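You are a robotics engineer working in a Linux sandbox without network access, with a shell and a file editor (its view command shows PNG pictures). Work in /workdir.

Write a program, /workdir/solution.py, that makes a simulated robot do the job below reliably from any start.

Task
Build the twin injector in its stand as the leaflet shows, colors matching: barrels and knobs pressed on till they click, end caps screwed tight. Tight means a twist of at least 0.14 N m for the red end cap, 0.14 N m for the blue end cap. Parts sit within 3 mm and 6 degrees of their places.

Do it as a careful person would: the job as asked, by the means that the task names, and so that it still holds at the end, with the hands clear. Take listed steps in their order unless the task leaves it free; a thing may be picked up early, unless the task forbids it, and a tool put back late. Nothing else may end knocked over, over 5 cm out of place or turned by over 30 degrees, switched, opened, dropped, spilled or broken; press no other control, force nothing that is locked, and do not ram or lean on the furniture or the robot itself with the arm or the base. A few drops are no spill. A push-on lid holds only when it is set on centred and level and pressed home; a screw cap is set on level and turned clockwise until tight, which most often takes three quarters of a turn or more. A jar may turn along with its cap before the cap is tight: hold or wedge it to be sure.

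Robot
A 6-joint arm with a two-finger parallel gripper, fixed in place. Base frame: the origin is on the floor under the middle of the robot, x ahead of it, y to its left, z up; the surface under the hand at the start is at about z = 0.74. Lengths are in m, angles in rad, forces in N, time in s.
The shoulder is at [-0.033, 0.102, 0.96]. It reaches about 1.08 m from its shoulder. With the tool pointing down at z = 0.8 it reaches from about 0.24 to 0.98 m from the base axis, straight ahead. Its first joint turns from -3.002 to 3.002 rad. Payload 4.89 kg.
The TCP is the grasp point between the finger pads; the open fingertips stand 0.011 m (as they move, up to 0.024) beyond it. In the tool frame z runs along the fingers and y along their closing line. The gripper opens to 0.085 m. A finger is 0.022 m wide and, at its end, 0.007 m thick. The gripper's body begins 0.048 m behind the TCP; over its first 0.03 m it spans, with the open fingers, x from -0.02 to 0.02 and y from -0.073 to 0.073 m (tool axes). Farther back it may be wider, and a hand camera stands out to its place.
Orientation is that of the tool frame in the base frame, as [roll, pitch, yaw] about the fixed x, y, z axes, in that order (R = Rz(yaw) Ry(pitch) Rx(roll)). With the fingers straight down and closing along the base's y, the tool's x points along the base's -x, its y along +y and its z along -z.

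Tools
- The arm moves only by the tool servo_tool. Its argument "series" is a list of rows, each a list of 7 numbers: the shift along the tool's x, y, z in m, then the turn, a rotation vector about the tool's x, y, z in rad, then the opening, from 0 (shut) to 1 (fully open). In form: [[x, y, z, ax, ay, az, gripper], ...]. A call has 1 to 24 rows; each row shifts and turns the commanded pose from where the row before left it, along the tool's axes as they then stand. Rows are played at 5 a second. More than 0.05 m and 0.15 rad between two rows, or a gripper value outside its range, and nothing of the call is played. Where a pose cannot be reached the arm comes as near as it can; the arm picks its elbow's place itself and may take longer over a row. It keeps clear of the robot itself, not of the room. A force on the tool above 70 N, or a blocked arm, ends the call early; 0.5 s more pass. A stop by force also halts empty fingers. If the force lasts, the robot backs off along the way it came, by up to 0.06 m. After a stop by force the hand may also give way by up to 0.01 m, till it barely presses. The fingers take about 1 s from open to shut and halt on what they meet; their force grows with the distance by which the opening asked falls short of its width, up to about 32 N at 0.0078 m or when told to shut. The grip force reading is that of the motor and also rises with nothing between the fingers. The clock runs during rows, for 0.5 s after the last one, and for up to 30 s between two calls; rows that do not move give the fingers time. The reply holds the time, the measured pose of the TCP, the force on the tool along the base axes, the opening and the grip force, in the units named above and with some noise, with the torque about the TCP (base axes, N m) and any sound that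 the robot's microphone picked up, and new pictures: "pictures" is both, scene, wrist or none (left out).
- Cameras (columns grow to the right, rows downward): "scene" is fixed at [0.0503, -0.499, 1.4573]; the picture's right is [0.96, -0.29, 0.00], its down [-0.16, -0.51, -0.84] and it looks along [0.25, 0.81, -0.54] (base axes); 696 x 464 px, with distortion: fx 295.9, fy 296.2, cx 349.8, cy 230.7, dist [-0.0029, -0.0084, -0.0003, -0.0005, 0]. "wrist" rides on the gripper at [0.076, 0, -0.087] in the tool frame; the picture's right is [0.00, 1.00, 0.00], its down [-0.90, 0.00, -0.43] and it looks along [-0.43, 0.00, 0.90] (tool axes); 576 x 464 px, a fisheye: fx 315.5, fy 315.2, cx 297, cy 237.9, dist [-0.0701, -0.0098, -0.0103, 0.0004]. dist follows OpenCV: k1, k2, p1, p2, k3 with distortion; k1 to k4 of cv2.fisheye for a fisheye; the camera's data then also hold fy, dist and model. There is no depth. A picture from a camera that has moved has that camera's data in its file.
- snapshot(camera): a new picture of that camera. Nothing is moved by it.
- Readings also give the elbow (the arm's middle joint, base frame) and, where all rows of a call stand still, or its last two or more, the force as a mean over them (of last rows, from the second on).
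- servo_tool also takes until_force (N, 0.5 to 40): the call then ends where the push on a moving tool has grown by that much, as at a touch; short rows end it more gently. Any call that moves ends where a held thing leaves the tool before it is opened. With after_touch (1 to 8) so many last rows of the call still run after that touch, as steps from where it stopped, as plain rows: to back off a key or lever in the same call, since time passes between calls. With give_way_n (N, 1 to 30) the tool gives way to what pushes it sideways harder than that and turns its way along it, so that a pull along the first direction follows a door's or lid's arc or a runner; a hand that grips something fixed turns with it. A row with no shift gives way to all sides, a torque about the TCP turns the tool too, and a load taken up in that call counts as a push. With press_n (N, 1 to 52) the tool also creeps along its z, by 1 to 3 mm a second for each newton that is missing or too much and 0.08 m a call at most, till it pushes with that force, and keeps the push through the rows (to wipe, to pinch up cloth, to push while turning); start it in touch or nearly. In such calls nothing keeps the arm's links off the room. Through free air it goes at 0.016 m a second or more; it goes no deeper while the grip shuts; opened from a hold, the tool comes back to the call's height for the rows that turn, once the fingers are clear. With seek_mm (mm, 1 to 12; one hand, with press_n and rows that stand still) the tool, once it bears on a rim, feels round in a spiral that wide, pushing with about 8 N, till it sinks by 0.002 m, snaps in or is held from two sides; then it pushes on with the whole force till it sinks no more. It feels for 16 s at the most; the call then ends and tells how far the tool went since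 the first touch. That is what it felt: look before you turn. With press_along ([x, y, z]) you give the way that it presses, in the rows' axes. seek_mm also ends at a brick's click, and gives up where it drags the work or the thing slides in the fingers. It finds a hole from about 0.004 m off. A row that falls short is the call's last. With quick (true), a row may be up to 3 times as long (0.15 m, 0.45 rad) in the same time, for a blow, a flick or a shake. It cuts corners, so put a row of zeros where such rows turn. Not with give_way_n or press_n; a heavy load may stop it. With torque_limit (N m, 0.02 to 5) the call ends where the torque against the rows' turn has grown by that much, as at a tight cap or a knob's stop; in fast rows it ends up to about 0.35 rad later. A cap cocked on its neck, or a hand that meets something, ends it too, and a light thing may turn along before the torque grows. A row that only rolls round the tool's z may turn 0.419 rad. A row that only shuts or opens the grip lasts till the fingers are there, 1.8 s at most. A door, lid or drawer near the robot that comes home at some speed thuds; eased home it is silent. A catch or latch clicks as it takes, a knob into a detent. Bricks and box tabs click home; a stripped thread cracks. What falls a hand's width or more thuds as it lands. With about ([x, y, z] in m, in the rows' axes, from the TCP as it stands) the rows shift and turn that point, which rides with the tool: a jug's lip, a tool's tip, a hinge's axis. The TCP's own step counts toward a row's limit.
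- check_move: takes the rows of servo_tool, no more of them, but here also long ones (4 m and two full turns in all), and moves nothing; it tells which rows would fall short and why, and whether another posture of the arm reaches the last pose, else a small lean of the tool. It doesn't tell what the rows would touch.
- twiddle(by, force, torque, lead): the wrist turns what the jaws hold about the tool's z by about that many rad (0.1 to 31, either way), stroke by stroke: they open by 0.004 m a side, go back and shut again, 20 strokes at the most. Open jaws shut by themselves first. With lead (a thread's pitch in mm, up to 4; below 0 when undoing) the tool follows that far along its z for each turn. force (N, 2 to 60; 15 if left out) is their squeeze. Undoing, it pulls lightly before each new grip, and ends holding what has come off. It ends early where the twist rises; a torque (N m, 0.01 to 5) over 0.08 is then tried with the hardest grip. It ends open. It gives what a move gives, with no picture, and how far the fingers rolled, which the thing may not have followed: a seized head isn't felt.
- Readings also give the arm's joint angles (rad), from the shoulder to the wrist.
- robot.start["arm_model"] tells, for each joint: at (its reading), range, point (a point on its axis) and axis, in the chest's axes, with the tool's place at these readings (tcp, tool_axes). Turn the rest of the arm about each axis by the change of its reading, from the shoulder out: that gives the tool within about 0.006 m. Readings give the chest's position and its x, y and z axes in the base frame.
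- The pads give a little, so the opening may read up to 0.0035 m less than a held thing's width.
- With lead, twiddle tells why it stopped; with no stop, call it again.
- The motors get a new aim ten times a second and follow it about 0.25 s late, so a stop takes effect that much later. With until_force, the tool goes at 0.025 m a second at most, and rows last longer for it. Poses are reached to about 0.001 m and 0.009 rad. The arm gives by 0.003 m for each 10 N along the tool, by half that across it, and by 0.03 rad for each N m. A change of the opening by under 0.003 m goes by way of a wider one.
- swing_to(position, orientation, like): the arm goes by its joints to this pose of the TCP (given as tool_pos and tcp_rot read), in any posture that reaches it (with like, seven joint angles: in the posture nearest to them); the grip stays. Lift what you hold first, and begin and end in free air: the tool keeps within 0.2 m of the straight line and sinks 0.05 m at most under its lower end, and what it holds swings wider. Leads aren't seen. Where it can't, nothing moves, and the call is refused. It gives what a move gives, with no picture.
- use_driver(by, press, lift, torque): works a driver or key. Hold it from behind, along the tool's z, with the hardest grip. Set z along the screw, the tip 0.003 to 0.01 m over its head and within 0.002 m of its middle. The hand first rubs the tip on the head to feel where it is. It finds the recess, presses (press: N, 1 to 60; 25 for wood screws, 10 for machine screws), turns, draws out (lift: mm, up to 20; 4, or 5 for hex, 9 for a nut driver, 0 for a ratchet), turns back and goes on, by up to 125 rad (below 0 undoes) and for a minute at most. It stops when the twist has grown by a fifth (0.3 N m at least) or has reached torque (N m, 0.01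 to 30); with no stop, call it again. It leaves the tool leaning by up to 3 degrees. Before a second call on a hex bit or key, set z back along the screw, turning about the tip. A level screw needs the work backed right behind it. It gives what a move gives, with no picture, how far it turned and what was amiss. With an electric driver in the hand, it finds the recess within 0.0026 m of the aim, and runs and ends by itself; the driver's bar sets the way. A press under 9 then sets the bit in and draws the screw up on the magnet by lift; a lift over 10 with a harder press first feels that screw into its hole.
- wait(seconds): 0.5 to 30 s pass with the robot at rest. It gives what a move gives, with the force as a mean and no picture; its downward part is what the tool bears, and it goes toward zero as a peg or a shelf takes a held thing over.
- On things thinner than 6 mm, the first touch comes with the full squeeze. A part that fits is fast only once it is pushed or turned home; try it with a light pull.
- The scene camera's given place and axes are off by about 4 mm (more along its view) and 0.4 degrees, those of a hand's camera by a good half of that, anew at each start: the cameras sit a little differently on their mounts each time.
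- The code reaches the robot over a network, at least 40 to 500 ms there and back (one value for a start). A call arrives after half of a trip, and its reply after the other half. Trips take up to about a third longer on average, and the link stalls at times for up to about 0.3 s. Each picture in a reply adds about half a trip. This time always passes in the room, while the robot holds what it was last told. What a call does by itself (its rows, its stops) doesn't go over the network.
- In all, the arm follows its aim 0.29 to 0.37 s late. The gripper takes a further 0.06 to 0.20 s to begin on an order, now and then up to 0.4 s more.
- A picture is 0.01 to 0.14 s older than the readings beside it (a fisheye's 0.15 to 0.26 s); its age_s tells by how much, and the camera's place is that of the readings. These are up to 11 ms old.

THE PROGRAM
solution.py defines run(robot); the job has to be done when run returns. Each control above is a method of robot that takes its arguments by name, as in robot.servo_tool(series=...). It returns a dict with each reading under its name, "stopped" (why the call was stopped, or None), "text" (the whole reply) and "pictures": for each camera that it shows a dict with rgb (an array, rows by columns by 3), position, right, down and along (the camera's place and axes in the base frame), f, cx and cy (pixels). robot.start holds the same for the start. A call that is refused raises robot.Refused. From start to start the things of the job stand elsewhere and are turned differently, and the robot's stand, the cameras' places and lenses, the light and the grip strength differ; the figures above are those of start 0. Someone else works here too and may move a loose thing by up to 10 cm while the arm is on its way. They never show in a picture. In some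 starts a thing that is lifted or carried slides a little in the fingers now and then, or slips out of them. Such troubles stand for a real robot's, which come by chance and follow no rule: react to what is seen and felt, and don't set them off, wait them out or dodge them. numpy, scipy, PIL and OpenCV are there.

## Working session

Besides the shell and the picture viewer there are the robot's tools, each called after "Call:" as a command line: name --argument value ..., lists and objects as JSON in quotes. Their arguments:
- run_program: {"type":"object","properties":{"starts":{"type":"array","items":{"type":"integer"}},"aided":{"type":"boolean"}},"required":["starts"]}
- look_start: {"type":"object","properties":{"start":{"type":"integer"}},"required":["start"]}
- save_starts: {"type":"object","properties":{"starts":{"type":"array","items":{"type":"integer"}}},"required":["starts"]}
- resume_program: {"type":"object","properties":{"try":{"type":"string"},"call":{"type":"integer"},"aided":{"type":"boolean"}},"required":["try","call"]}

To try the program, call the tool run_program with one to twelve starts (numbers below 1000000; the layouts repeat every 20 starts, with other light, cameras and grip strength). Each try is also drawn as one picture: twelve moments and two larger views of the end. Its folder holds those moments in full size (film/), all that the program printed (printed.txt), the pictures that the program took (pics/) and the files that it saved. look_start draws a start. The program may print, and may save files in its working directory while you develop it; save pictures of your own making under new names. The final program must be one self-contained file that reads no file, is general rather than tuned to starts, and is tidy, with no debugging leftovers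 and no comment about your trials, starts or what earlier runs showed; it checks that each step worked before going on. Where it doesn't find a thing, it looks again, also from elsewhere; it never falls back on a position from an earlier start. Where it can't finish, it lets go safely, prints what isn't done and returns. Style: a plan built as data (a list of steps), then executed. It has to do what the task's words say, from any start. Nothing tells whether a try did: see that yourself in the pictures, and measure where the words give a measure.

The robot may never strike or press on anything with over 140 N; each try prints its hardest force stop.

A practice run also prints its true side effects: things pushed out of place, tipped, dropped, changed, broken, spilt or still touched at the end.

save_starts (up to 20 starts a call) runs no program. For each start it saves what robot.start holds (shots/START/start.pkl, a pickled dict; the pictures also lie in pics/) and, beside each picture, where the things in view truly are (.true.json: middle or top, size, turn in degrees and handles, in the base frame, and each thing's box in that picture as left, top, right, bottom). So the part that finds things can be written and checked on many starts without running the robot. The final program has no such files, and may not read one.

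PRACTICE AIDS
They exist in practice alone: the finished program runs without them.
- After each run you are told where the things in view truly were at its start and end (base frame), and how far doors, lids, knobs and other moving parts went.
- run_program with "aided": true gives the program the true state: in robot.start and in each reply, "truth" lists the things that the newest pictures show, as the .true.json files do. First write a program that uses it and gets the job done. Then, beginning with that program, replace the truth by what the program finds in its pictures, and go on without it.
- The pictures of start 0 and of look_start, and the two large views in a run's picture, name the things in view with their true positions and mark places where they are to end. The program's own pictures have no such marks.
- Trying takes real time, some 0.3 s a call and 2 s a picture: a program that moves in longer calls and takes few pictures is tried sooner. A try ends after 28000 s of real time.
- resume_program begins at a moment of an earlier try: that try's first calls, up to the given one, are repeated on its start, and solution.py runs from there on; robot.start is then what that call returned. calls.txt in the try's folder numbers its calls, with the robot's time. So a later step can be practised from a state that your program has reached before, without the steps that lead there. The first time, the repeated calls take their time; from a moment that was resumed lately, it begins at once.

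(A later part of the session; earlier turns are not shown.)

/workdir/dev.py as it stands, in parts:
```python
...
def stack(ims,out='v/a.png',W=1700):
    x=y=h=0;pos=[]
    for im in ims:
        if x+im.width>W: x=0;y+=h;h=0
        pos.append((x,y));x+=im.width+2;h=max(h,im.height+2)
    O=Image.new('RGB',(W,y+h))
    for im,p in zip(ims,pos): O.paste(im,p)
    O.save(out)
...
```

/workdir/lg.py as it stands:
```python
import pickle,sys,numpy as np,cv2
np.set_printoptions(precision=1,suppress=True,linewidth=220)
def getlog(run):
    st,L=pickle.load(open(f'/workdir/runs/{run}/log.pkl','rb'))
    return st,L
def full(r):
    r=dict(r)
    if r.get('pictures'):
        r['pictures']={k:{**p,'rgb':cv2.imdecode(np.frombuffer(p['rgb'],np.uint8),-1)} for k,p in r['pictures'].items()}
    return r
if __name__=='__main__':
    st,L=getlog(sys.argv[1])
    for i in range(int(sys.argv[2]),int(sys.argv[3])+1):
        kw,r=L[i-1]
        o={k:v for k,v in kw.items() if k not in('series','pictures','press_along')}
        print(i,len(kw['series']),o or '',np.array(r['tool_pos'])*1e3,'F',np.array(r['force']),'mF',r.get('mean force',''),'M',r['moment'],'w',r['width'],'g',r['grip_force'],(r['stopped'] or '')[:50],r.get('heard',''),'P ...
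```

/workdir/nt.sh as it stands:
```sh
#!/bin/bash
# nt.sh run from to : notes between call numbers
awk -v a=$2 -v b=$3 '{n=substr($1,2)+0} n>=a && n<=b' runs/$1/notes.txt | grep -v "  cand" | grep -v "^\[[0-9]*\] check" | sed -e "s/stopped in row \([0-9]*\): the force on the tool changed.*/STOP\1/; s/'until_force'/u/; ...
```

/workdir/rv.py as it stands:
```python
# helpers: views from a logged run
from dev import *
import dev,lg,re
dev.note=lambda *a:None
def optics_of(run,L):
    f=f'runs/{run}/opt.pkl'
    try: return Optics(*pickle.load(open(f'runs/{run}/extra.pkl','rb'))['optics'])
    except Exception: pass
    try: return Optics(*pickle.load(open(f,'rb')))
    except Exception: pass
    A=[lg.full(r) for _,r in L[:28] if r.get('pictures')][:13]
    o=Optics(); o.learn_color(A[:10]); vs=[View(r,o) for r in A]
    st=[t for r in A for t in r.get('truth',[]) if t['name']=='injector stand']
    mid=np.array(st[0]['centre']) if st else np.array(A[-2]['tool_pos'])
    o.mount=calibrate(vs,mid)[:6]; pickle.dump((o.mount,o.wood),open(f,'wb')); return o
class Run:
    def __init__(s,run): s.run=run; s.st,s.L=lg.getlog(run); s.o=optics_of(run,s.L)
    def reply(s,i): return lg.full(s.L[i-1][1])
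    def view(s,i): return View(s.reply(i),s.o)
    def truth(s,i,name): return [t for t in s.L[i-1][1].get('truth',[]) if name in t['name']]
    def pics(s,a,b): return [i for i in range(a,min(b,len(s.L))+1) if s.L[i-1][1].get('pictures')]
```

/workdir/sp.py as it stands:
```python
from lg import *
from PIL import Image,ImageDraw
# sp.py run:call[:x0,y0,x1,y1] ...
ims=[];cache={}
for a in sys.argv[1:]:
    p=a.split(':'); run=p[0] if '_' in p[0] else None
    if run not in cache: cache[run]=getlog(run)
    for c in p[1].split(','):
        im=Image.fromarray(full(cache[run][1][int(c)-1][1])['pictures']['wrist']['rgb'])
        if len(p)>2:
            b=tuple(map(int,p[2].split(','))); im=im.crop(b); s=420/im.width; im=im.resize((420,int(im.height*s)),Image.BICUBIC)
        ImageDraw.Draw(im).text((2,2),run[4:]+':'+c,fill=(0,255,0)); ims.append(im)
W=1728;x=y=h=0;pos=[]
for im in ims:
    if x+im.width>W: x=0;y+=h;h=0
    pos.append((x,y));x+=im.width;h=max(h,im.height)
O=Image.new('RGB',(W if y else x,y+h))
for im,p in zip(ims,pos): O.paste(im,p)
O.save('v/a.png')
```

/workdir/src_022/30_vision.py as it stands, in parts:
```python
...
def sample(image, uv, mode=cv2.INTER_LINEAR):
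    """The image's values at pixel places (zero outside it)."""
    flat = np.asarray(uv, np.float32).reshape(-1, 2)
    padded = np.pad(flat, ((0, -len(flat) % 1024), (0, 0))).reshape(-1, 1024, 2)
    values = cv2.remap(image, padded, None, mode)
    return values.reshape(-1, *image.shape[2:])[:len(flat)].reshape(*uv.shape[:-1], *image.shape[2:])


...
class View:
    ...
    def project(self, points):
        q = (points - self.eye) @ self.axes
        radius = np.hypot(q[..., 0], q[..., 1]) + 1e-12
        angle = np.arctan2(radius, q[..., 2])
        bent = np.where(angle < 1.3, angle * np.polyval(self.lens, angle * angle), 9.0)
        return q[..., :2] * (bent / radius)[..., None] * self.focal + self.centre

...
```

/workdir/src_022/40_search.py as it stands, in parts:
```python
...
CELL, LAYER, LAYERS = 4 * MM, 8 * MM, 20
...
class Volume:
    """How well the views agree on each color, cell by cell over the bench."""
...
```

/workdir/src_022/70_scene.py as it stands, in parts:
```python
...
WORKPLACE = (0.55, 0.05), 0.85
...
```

```bash
cd /workdir; export OMP_NUM_THREADS=1 OPENBLAS_NUM_THREADS=1; cat > t_room.py <<'E'
from rv import *
ims=[]
for run in sys.argv[1:]:
    r=Run(run); V=[r.view(i) for i in r.pics(1,14)[:10]]
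    vol=Volume(V,*WORKPLACE)
    inland=ndimage.distance_transform_edt(vol.bench)*CELL>0.09
    tot=np.zeros(vol.bare.shape+(3,)); w=np.full(vol.bare.shape,1e-6)
    for v in V:
        uv=v.project(vol.grid); d=np.linalg.norm(vol.grid-v.eye,axis=-1); k=sample(v.clear,uv,cv2.INTER_NEAREST)/d**4
        tot+=sample(v.rgb,uv)*k[...,None]; w+=k
    im=(tot/w[...,None]).astype(np.uint8)
    for m,c in ((vol.bare,(0,0,255)),(vol.bench,(255,0,0)),(inland&ndimage.binary_erosion(vol.bare,iterations=12),(0,255,0))):
        m=m.astype(np.uint8); im[(m-cv2.erode(m,np.ones((3,3),np.uint8)))>0]=c
    im=Image.fromarray(im[::-1]); ImageDraw.Draw(im).text((2,2),run,fill=(255,255,0)); ims.append(im)
stack(ims,W=1712)
E
rm -f v/*.png; python3 t_room.py 023_start34 023_start37 023_start26 023_start33 022_start4 022_start7 022_start12 022_start16
```

```text
(no output)
```

View /workdir/v/a.png

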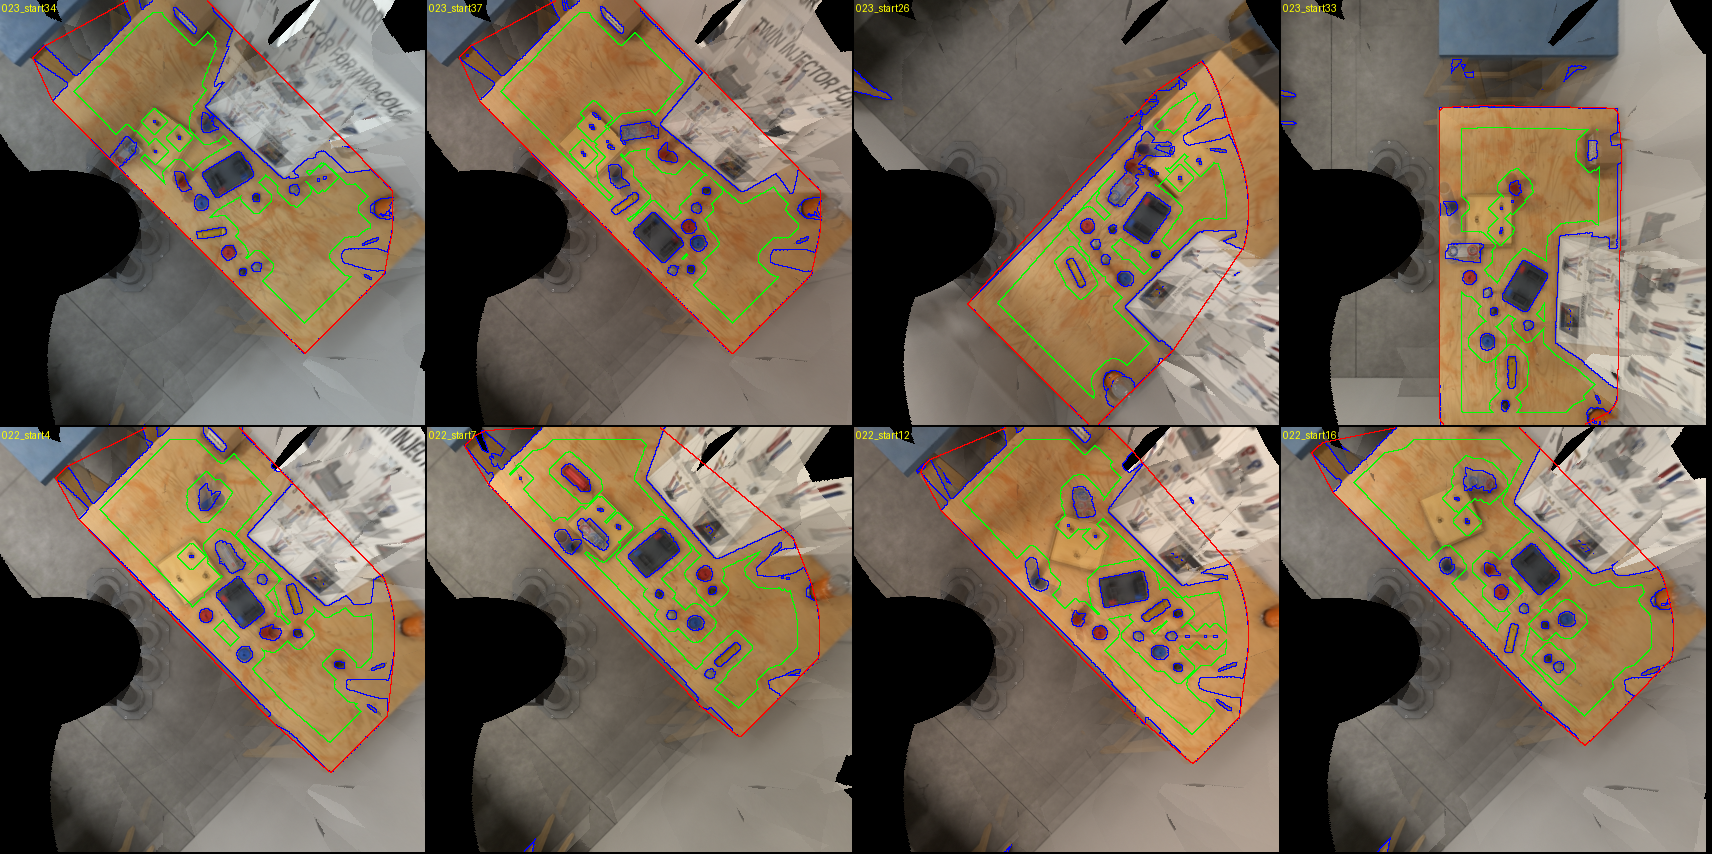

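```bash
cd /workdir; rm -f v/*.png; grep cand runs/023_start37/notes.txt | awk '{n=substr($1,2)+0} n==293 || n==308 || n==318' | cut -c1-90 | head -40;  python3 sp.py 023_start37:291,292,293 023_start33:33,34 023_start21:20; ./nt.sh 023_start21 16 24 130; ./nt.sh 023_start33 33 37 130; python3 lg.py 023_start33 35 37 | cut -c1-150
```

```text
[293]   cand plunger 0.77 s0.42 m0.42 n609 [456.5 423.4 740. ] t0.0 y0.0
[293]   cand plunger 0.62 s0.25 m0.25 n192 [337.7  54.1 755.7] t94.7 y-35.6
[293]   cand plunger 0.58 s0.29 m0.29 n130 [371.7  34.2 757.8] t96.4 y-105.0
[293]   cand plunger 0.60 s0.16 m0.16 n441 [442.2 422.4 755.7] t94.7 y26.9
[293]   cand plunger 0.60 s0.26 m0.26 n97 [820.6 466.1 755.7] t94.7 y-9.7
[293]   cand plunger 0.58 s0.14 m0.14 n130 [834.5 454.8 755.7] t94.7 y41.2
[293]   cand plunger 0.59 s0.28 m0.28 n349 [464.7 417.2 755.7] t94.7 y121.0
[308]   cand plunger 0.75 s0.27 m0.27 n621 [455.3 427.3 740. ] t0.0 y-0.0
[308]   cand plunger 0.50 s0.27 m0.27 n620 [458.3 426.8 740. ] t0.0 y0.0
[308]   cand plunger 0.65 s0.25 m0.25 n361 [737.8 333.3 755.7] t94.7 y-135.3
[308]   cand plunger 0.56 s0.19 m0.19 n499 [681.2 376.8 755.7] t94.7 y-126.1
[308]   cand plunger 0.60 s0.37 m0.37 n81 [716.5 523.8 755.7] t94.7 y-14.3
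[308]   cand plunger 0.57 s0.55 m0.55 n91 [720.7 503.7 759.6] t97.1 y65.2
[308]   cand plunger 0.59 s0.39 m0.39 n122 [720.8 706.4 755.7] t94.7 y153.3
[308]   cand plunger 0.58 s0.20 m0.20 n528 [655.5 402.7 755.7] t94.7 y-138.5
[318]   cand plunger 0.64 s0.33 m0.33 n357 [442.7 428.9 740. ] t0.0 y-0.0
[318]   cand plunger 0.61 s0.41 m0.41 n95 [615.5 814.7 755.7] t94.7 y144.8
[318]   cand plunger 0.54 s0.18 m0.18 n135 [578.7 819.3 755.7] t94.7 y91.2
[318]   cand plunger 0.56 s0.31 m0.31 n104 [592.6 835.4 755.7] t94.7 y-109.5
[318]   cand plunger 0.56 s0.20 m0.20 n177 [718.3 674.1 755.7] t94.7 y178.6
[318]   cand plunger 0.52 s0.26 m0.26 n134 [668.8 767.6 755.7] t94.7 y-127.2
[318]   cand plunger 0.54 s0.20 m0.20 n249 [664.5 395.7 755.7] t94.7 y166.1
[17] built block s0.09 m0.00 n155 d[-0. -0.  0.] r[ 0.  0. -0.]
[17] found block [295.9 297.5 741.8] t22.1 y-138.3
[17] == transfer block final (0, 0, 34) h0.8 c1.2 from [296.6 283.4 779.7] t164.7 y-134.3 to [629.2 111.8 800.3] t165.0 y-179.5 59
[19] target block s0.88 m0.86 n403 d[-0.1  0.4  0. ] r[-0.  -0.  -1.2]
[20] target block s0.96 m0.94 n457 d[-0.1 -0.2  0. ] r[ 0.   0.  -0.9]
[22] 21 {u: 6} [295.6 284.4 811.5] F [ 0.2 -0.1  0.8] Mz 0.0 w 0.0592 STOP16
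[22] PRINT block: the fingers did not get round the block
[34] target block s0.75 m0.77 n385 d[0.4 0.5 0. ] r[ 0.  -0.   3.9]
[35] target block s0.53 m0.68 n779 d[-0.2  0.2  0. ] r[ 0.   0.  -2.1]
[37] 19 {u: 6} [ 595.4 -205.5  815.6] F [-0.2  0.1 -0.7] Mz -0.02 w 0.0439 STOP12
[37] PRINT block: the fingers did not get round the block
35 10  [ 595.  -206.8  853. ] F [0.1 0.5 0. ] mF [-0.11, -0.07, 0.04] M [-0.02, 0.01, 0.04] w 0.0439 g 0.1   PIC t160.3
36 1  [ 594.9 -205.9  852.9] F [ 1.  -0.5  0.5] mF  M [0.0, 0.01, -0.03] w 0.0439 g 0.0    t161.8
37 19 {'until_force': 6} [ 595.4 -205.5  815.6] F [-0.2  0.1 -0.7] mF  M [-0.01, -0.01, -0.02] w 0.0439 g 0.0 stopped in row 12: the force on the toolTraceback (most recent call last):
  File "/workdir/sp.py", line 9, in <module>
    im=Image.fromarray(full(cache[run][1][int(c)-1][1])['pictures']['wrist']['rgb'])
                       ~~~~~~~~~~~~~~~~~~~~~~~~~~~~~~~~~~~~~~~~~~~~^^^^^^^^^
KeyError: 'wrist'
```

View /workdir/v/a.png

```text
The path /workdir/v/a.png does not exist. Please provide a valid path.
```

```bash
cd /workdir && wc -l src/*.py && cat src/00*.py src/10*.py src/20*.py src/25*.py 2>/dev/null
```

```text
  250 src/10_geometry.py
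   68 src/20_shapes.py
   47 src/25_kinds.py
  285 src/30_vision.py
  196 src/40_search.py
  176 src/50_arm.py
  182 src/60_plan.py
  160 src/70_scene.py
  535 src/80_job.py
 1899 total
import copy
import itertools
from contextlib import suppress
from dataclasses import dataclass, field
from functools import lru_cache, reduce

import cv2
import numpy as np
from scipy import ndimage
from scipy.optimize import least_squares
from scipy.spatial import ConvexHull, cKDTree
from scipy.spatial.transform import Rotation

MM = 1e-3
BENCH = 0.74
X, Y, Z = np.eye(3)


# ---------------------------------------------------------------- poses (4 x 4 matrices)

def pose(p=(0, 0, 0), R=np.eye(3)):
    T = np.eye(4)
    T[:3, :3], T[:3, 3] = R, p
    return T


def rot(vector):
    return Rotation.from_rotvec(vector).as_matrix()


def rotvec(R):
    return Rotation.from_matrix(R).as_rotvec()


def inv(T):
    return pose(-T[:3, :3].T @ T[:3, 3], T[:3, :3].T)


def apply(T, points):
    return np.asarray(points, float) @ T[:3, :3].T + T[:3, 3]


def shifted(T, by):
    return pose(T[:3, 3] + by, T[:3, :3])


def turned(T, vector, about):
    """T after a turn by a rotation vector about a point."""
    R = rot(vector)
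    return pose(about + R @ (T[:3, 3] - about), R @ T[:3, :3])


def between(a, b, step, turn=0.14):
    """Poses on the straight way from a to b, b the last of them."""
    shift, vector = b[:3, 3] - a[:3, 3], rotvec(a[:3, :3].T @ b[:3, :3])
    n = max(1, int(np.ceil(max(np.linalg.norm(shift) / step, np.linalg.norm(vector) / turn))))
    return [pose(a[:3, 3] + shift * i / n, a[:3, :3] @ rot(vector * i / n)) for i in range(1, n + 1)]


def unit(v):
    return v / (np.linalg.norm(v, axis=-1, keepdims=True) + 1e-12)


def wrap(angle):
    return (angle + np.pi) % (2 * np.pi) - np.pi


def heading(v):
    return np.arctan2(v[..., 1], v[..., 0])


def toward(angle):
    return np.array([np.cos(angle), np.sin(angle), 0.0])


def slant(T):
    """The angle between a pose's z and the vertical."""
    return np.arccos(np.clip(T[2, 2], -1, 1))


def raising(up):
    """The shortest turn that brings a direction to the vertical."""
    axis = np.cross(up, Z)
    return rot(np.arccos(np.clip(unit(np.array(up))[2], -1, 1)) * (unit(axis) if np.linalg.norm(axis) > 1e-9 else Y))


def hand_axes(yaw, lean=0.0):
    """Fingers down, the camera looking toward yaw, the fingers leaning that way by lean."""
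    return rot(yaw * Z) @ rot(-lean * Y) @ np.diag([-1.0, 1.0, -1.0])


# ---------------------------------------------------------------- solids

RED, BLUE, GOLD, DARK, STEEL, WOOD, PINE, HOLE, CHROME, ELSE = range(10)
FAR = 35 * MM


def span(a, b, n):
    return np.linspace(a, b, max(2, int(np.ceil(n)) + 1))


def outside(*excess):
    """The distance from a solid (below zero within it), given how far points stand out along each of its axes."""
    return np.sqrt(sum(np.maximum(e, 0) ** 2 for e in excess)) + np.minimum(reduce(np.maximum, excess), 0)


class Box:
    """A box from corner lo to corner hi, in mm."""

    def __init__(self, color, lo, hi):
        self.color = color
        self.lo, self.hi = np.minimum(lo, hi) * MM, np.maximum(lo, hi) * MM

    def moved(self, by):
        return Box(self.color, (self.lo + by) / MM, (self.hi + by) / MM)

    def cast(self, eye, rays):
        """How far along each ray it is hit (inf: not at all)."""
        step = 1 / np.where(np.abs(rays) < 1e-9, 1e-9, rays)
        a, b = (self.lo - eye) * step, (self.hi - eye) * step
        near, far = np.minimum(a, b).max(-1), np.maximum(a, b).min(-1)
        return np.where((near <= far) & (near > 0), near, np.inf)

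    def distance(self, points):
        return outside(*(np.maximum(lo - p, p - hi) for p, lo, hi in zip(points.T, self.lo, self.hi)))

    def edges(self, eye, step):
        """Points and tangents along what may show as its outline."""
        for axis in range(3):
            if self.hi[axis] - self.lo[axis] > 3 * step:
                along = span(self.lo[axis] + step, self.hi[axis] - step, (self.hi - self.lo)[axis] / step - 2)
                others = [i for i in range(3) if i != axis]
                for corner in itertools.product(*zip(self.lo[others], self.hi[others])):
                    points = np.zeros((len(along), 3))
                    points[:, axis], points[:, others] = along, corner
                    yield points, np.tile(np.eye(3)[axis], (len(along), 1))

    def skin(self, step):
        """Points all over it."""
        axes = [span(a, b, (b - a) / step) for a, b in zip(self.lo, self.hi)]
        points = np.stack(np.meshgrid(*axes), -1).reshape(-1, 3)
        return points[self.distance(points) > -1e-6]


class Drum:
    """A cylinder or cone along z at (x, y), from height z0 and radius r0 to z1 and r1, in mm."""

    def __init__(self, color, z0, z1, r0, r1=None, x=0.0, y=0.0):
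        self.color = color
        self.z, self.r = np.array([z0, z1]) * MM, np.array([r0, r0 if r1 is None else r1]) * MM
        self.centre = np.array([x, y, 0]) * MM

    def moved(self, by):
        return Drum(self.color, *(self.z + by[2]) / MM, *self.r / MM, *(self.centre + by)[:2] / MM)

    def cast(self, eye, rays):
        o = np.broadcast_to(eye - self.centre, rays.shape)
        slope = (self.r[1] - self.r[0]) / (self.z[1] - self.z[0])
        r, dr = self.r[0] + slope * (o[:, 2] - self.z[0]), slope * rays[:, 2]
        a = (rays[:, :2] ** 2).sum(1) - dr ** 2
        b = (o[:, :2] * rays[:, :2]).sum(1) - r * dr
        c = (o[:, :2] ** 2).sum(1) - r ** 2
        best = np.full(len(rays), np.inf)
        with np.errstate(invalid="ignore", divide="ignore"):
            t = (-b - np.sqrt(b * b - a * c)) / a
            z = o[:, 2] + t * rays[:, 2]
            best = np.where((t > 0) & (z >= self.z[0]) & (z <= self.z[1]), t, best)
            for z, radius in zip(self.z, self.r):
                t = (z - o[:, 2]) / rays[:, 2]
                inside = ((o[:, :2] + t[:, None] * rays[:, :2]) ** 2).sum(1) <= radius ** 2
                best = np.where(inside & (t > 0) & (t < best), t, best)
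        return best

    def distance(self, points):
        x, y, z = (points - self.centre).T
        return outside(np.hypot(x, y) - np.interp(z, self.z, self.r), np.maximum(self.z[0] - z, z - self.z[1]))

    def ring(self, z, radius, step):
        a = span(0, 2 * np.pi, max(8, 2 * np.pi * radius / step))[:-1]
        out = np.stack([np.cos(a), np.sin(a), 0 * a], 1)
        return self.centre + z * Z + radius * out, np.cross(Z, out)

    def edges(self, eye, step):
        length = self.z[1] - self.z[0]
        yield self.ring(self.z[1], self.r[1], step)
        if length > MM:
            yield self.ring(self.z[0], self.r[0], step)
        o = eye - self.centre
        distance = np.hypot(o[0], o[1])
        if length > 3 * step and distance > 1.05 * self.r.max():
            share = span(0, 1, length / step)[1:-1, None]
            for side in (-1, 1):
                out = toward(heading(o) + side * np.arccos(self.r.mean() / distance))
                a, b = (self.centre + z * Z + r * out for z, r in zip(self.z, self.r))
                yield a + share * (b - a), np.tile(unit(b - a), (len(share), 1))

    def skin(self, step):
        shares = span(0, 1, (self.z[1] - self.z[0]) / step)
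        rings = [self.ring(z, r, step)[0] for z, r in zip(np.interp(shares, [0, 1], self.z),
                                                          np.interp(shares, [0, 1], self.r))]
        return np.concatenate(rings + [self.ring(self.z[1], self.r[1] / 2, step)[0]])


class Shape:
    """A part's solids, with its origin in the middle of its underside."""

    def __init__(self, *solids, step=6 * MM):
        self.solids = solids
        skins = [s.skin(step) for s in solids]
        self.skin = np.concatenate(skins)
        self.los, self.his = np.array([s.min(0) for s in skins]), np.array([s.max(0) for s in skins])
        self.bounds = Box(ELSE, self.los.min(0) / MM, self.his.max(0) / MM)
        self.middle = (self.bounds.lo + self.bounds.hi) / 2
        self.corners = self.skin[ConvexHull(self.skin).vertices]

    def distance(self, points):
        return np.min([s.distance(points) for s in self.solids], 0)

    def gap(self, T, points):
        """How near points come to the shape at pose T, FAR at the most."""
        local, least = apply(inv(T), points), FAR
        local = local[self.bounds.distance(local) < FAR]
        if not len(local):
            return FAR
        bounds = outside(*np.maximum(self.los - local.max(0), local.min(0) - self.his).T)
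        for i in np.argsort(bounds):
            if bounds[i] < max(least, 0):
                least = min(least, self.solids[i].distance(local).min())
        return least

    def apart(self, a, b):
        """How far the shape's corners are at the most from pose a to pose b."""
        return np.linalg.norm(apply(a, self.corners) - apply(b, self.corners), axis=1).max()

    def lowest(self, T):
        return apply(T, self.corners)[:, 2].min()

    def highest(self, T):
        return apply(T, self.corners)[:, 2].max()

    def cast(self, eye, rays):
        """The distance and the color that each ray meets (ELSE where it misses)."""
        distances = np.stack([s.cast(eye, rays) for s in self.solids])
        colors = np.array([s.color for s in self.solids])[distances.argmin(0)]
        nearest = distances.min(0)
        return nearest, np.where(np.isfinite(nearest), colors, ELSE)

    def edges(self, eye, step):
        points, tangents = zip(*(e for s in self.solids for e in s.edges(eye, step)))
        return np.concatenate(points), np.concatenate(tangents)


# ---------------------------------------------------------------- the parts and the hand

PITCH = 36
SIDES = {"red": (RED, -1), "blue": (BLUE, 1)}

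STAND = Shape(
    Box(DARK, (-84.8, -54.8, 0), (84.8, 54.8, 11.7)),
    *(Box(color, (38.2 * s, -50.8, 11.7), (65.8 * s, -34.5, 11.8)) for color, s in SIDES.values()),
    *(Box(DARK, (40 * s, -28, 11.7), (65 * s, 28, 52)) for _, s in SIDES.values()))

BLOCK = Shape(
    Drum(CHROME, 0, 20, 7),
    Box(STEEL, (-58.6, -21.7, 20), (58.6, 21.7, 48)),
    *(Drum(color, 48, 48.05, 20.45, x=PITCH * s) for color, s in SIDES.values()),
    *(Drum(STEEL, 48.05, 48.1, 12.8, x=PITCH * s) for _, s in SIDES.values()),
    *(Box(color, (27.7 * s, -21.75, 35), (44.3 * s, 21.75, 44)) for color, s in SIDES.values()))

BARRELS = {side: Shape(Drum(color, 0, 15, 10), Drum(color, 15, 119, 18.93), Drum(HOLE, 119, 119.05, 16.4))
           for side, (color, _) in SIDES.items()}

CAPS = {side: Shape(Drum(color, 0, 17.7, 22.75, 23.15), Drum(HOLE, 17.7, 17.75, 5.5))
        for side, (color, _) in SIDES.items()}

PLUNGER = Shape(Drum(CHROME, 0, 15.3, 14.35), Drum(STEEL, 15.3, 17.3, 14.35),
                Drum(CHROME, 17.3, 135.3, 4.45), Drum(CHROME, 135.3, 154.4, 3))

YOKE = Shape(Box(GOLD, (-55.7, -11.75, 0), (55.7, 11.75, 12.3)),
             *(Drum(HOLE, -0.05, 12.35, 3.6, x=PITCH * s) for s in (-1, 1)))

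KNOB = Shape(Drum(HOLE, 0, 5.9, 9, 12.6), Drum(HOLE, 5.9, 11.4, 12.6, 13.7),
             Drum(HOLE, 11.4, 20.3, 13.7, 11.9), Drum(DARK, 20.3, 23.4, 11.9, 1))

BOARD = Shape(Box(PINE, (-100, -90, 0), (100, 90, 22)),
              Drum(HOLE, 22, 22.05, 8, y=-50), *(Drum(HOLE, 22, 22.05, 10.5, x=50 * s, y=45) for s in (-1, 1)))

LEAFLET = Shape(Box(STEEL, (-210, 0, 0), (210, 4, 300)))

WALL = Shape(Box(ELSE, (-700, 0, 0), (700, 1, 420)), step=20 * MM)


def fingertip(width):
    """How far beyond the TCP the fingers end at an opening."""
    return np.sqrt(0.0571 ** 2 - (width / 2 - 0.0049) ** 2) - 0.032


def finger_boxes(width):
    """The fingers, their links and the palm at an opening, in the tool frame."""
    w, tip = width / 2 / MM, fingertip(width) / MM
    boxes = [Box(DARK, (-20, -28, -95), (20, 28, -48))]
    for s in (-1, 1):
        boxes += [Box(DARK, (-11, s * w, tip - 38), (11, s * (w + 7), tip)),
                  Box(DARK, (-8, s * w, tip - 38), (8, s * (w + 12), tip - 18)),
                  Box(DARK, (-14, s * (w + 1), tip - 56), (14, s * (w + 24), tip - 37))]
        for share in np.linspace(0, 1, 6):
            y, z = (w + 8) * (1 - share) + 13 * share, (tip - 50) * (1 - share) - 82 * share
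            boxes.append(Box(DARK, (-20, s * (y - 6), z - 6), (20, s * (y + 6), z + 6)))
            y, z = (w + 24) * (1 - share) + (52 + w / 4) * share, (tip - 44) * (1 - share) + (-66 - w / 2) * share
            boxes.append(Box(DARK, (-14, s * (y - 8), z - 7), (14, s * (y + 7), z + 7)))
    return boxes


@lru_cache(maxsize=None)
def hand(width):
    """The fingers at an opening, and with some room to spare the gripper's body, its plug and the camera."""
    return Shape(*finger_boxes(width), Drum(DARK, -240, -88, 46), Box(DARK, (-63, -27, -125), (-35, 27, -71)),
                 Box(DARK, (35, -13, -127), (70, 13, -90)), Box(DARK, (57, -20, -119), (105, 20, -73)))


@dataclass(frozen=True)
class Grip:
    """The fingers pinch a part across an axis, at a point of it, and reach so far past that point."""
    point: tuple
    width: float
    depth: float
    across: int = 1


@dataclass(eq=False)
class Kind:
    """rests: for each way that it can lie, its axis that points up and how many lifts that is from upright.

    stub: how deep it sinks into a hole of the board, in mm.
    """
    name: str
    shape: Shape
    rests: list
    grips: list = ()
    round: bool = False
    count: int = 1
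    stub: float = 0.0


def tipped(degrees, way=X):
    return np.cos(np.radians(degrees)) * Z + np.sin(np.radians(degrees)) * way


ROUND_RESTS = [(Z, 0), (X, 1), (-Z, 2)]
BAR_RESTS = [(Z, 0), (X, 1), (-X, 1), (Y, 2), (-Y, 2), (-Z, 2)]

KINDS = {kind.name: kind for kind in [
    Kind("leaflet", LEAFLET, [(tipped(30, -Y), 0)]),
    Kind("stand", STAND, [(Z, 0)]),
    Kind("board", BOARD, [(Z, 0)]),
    Kind("block", BLOCK, BAR_RESTS + [(tipped(21 * s), 0) for s in (-1, 1)] + [(tipped(54 * s, Y), 2) for s in (-1, 1)],
         [Grip((x, 0, 34), 43.4, 16) for x in (0, -14, 14, -36, 36)] + [Grip((x, 0, 34), 28, 14, 2) for x in (-36, 36)],
         stub=20),
    *(Kind(f"{side} barrel", BARRELS[side], ROUND_RESTS, [Grip((0, 0, z), 38, 14) for z in (91, 75, 55)], True, stub=15)
      for side in SIDES),
    *(Kind(f"{side} cap", CAPS[side], ROUND_RESTS, [Grip((0, 0, 11), 46.3, 6)], True) for side in SIDES),
    Kind("yoke", YOKE, [(Z, 0), (X, 1), (Y, 2)],
         [Grip((x, 0, 8), 23.5, 4.5) for x in (0, -14, 14, -36, 36)] + [Grip((36, 0, 6), 12.3, 6, 2)]),
    Kind("plunger", PLUNGER, [(Z, 0), (tipped(94.7), 1)], [Grip((0, 0, z), 8.9, 14) for z in (124, 90, 50)], True, 2),
    Kind("knob", KNOB, ROUND_RESTS[:2], [Grip((0, 0, 10.5), 27.3, 7.5)], True, 2)]}
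```

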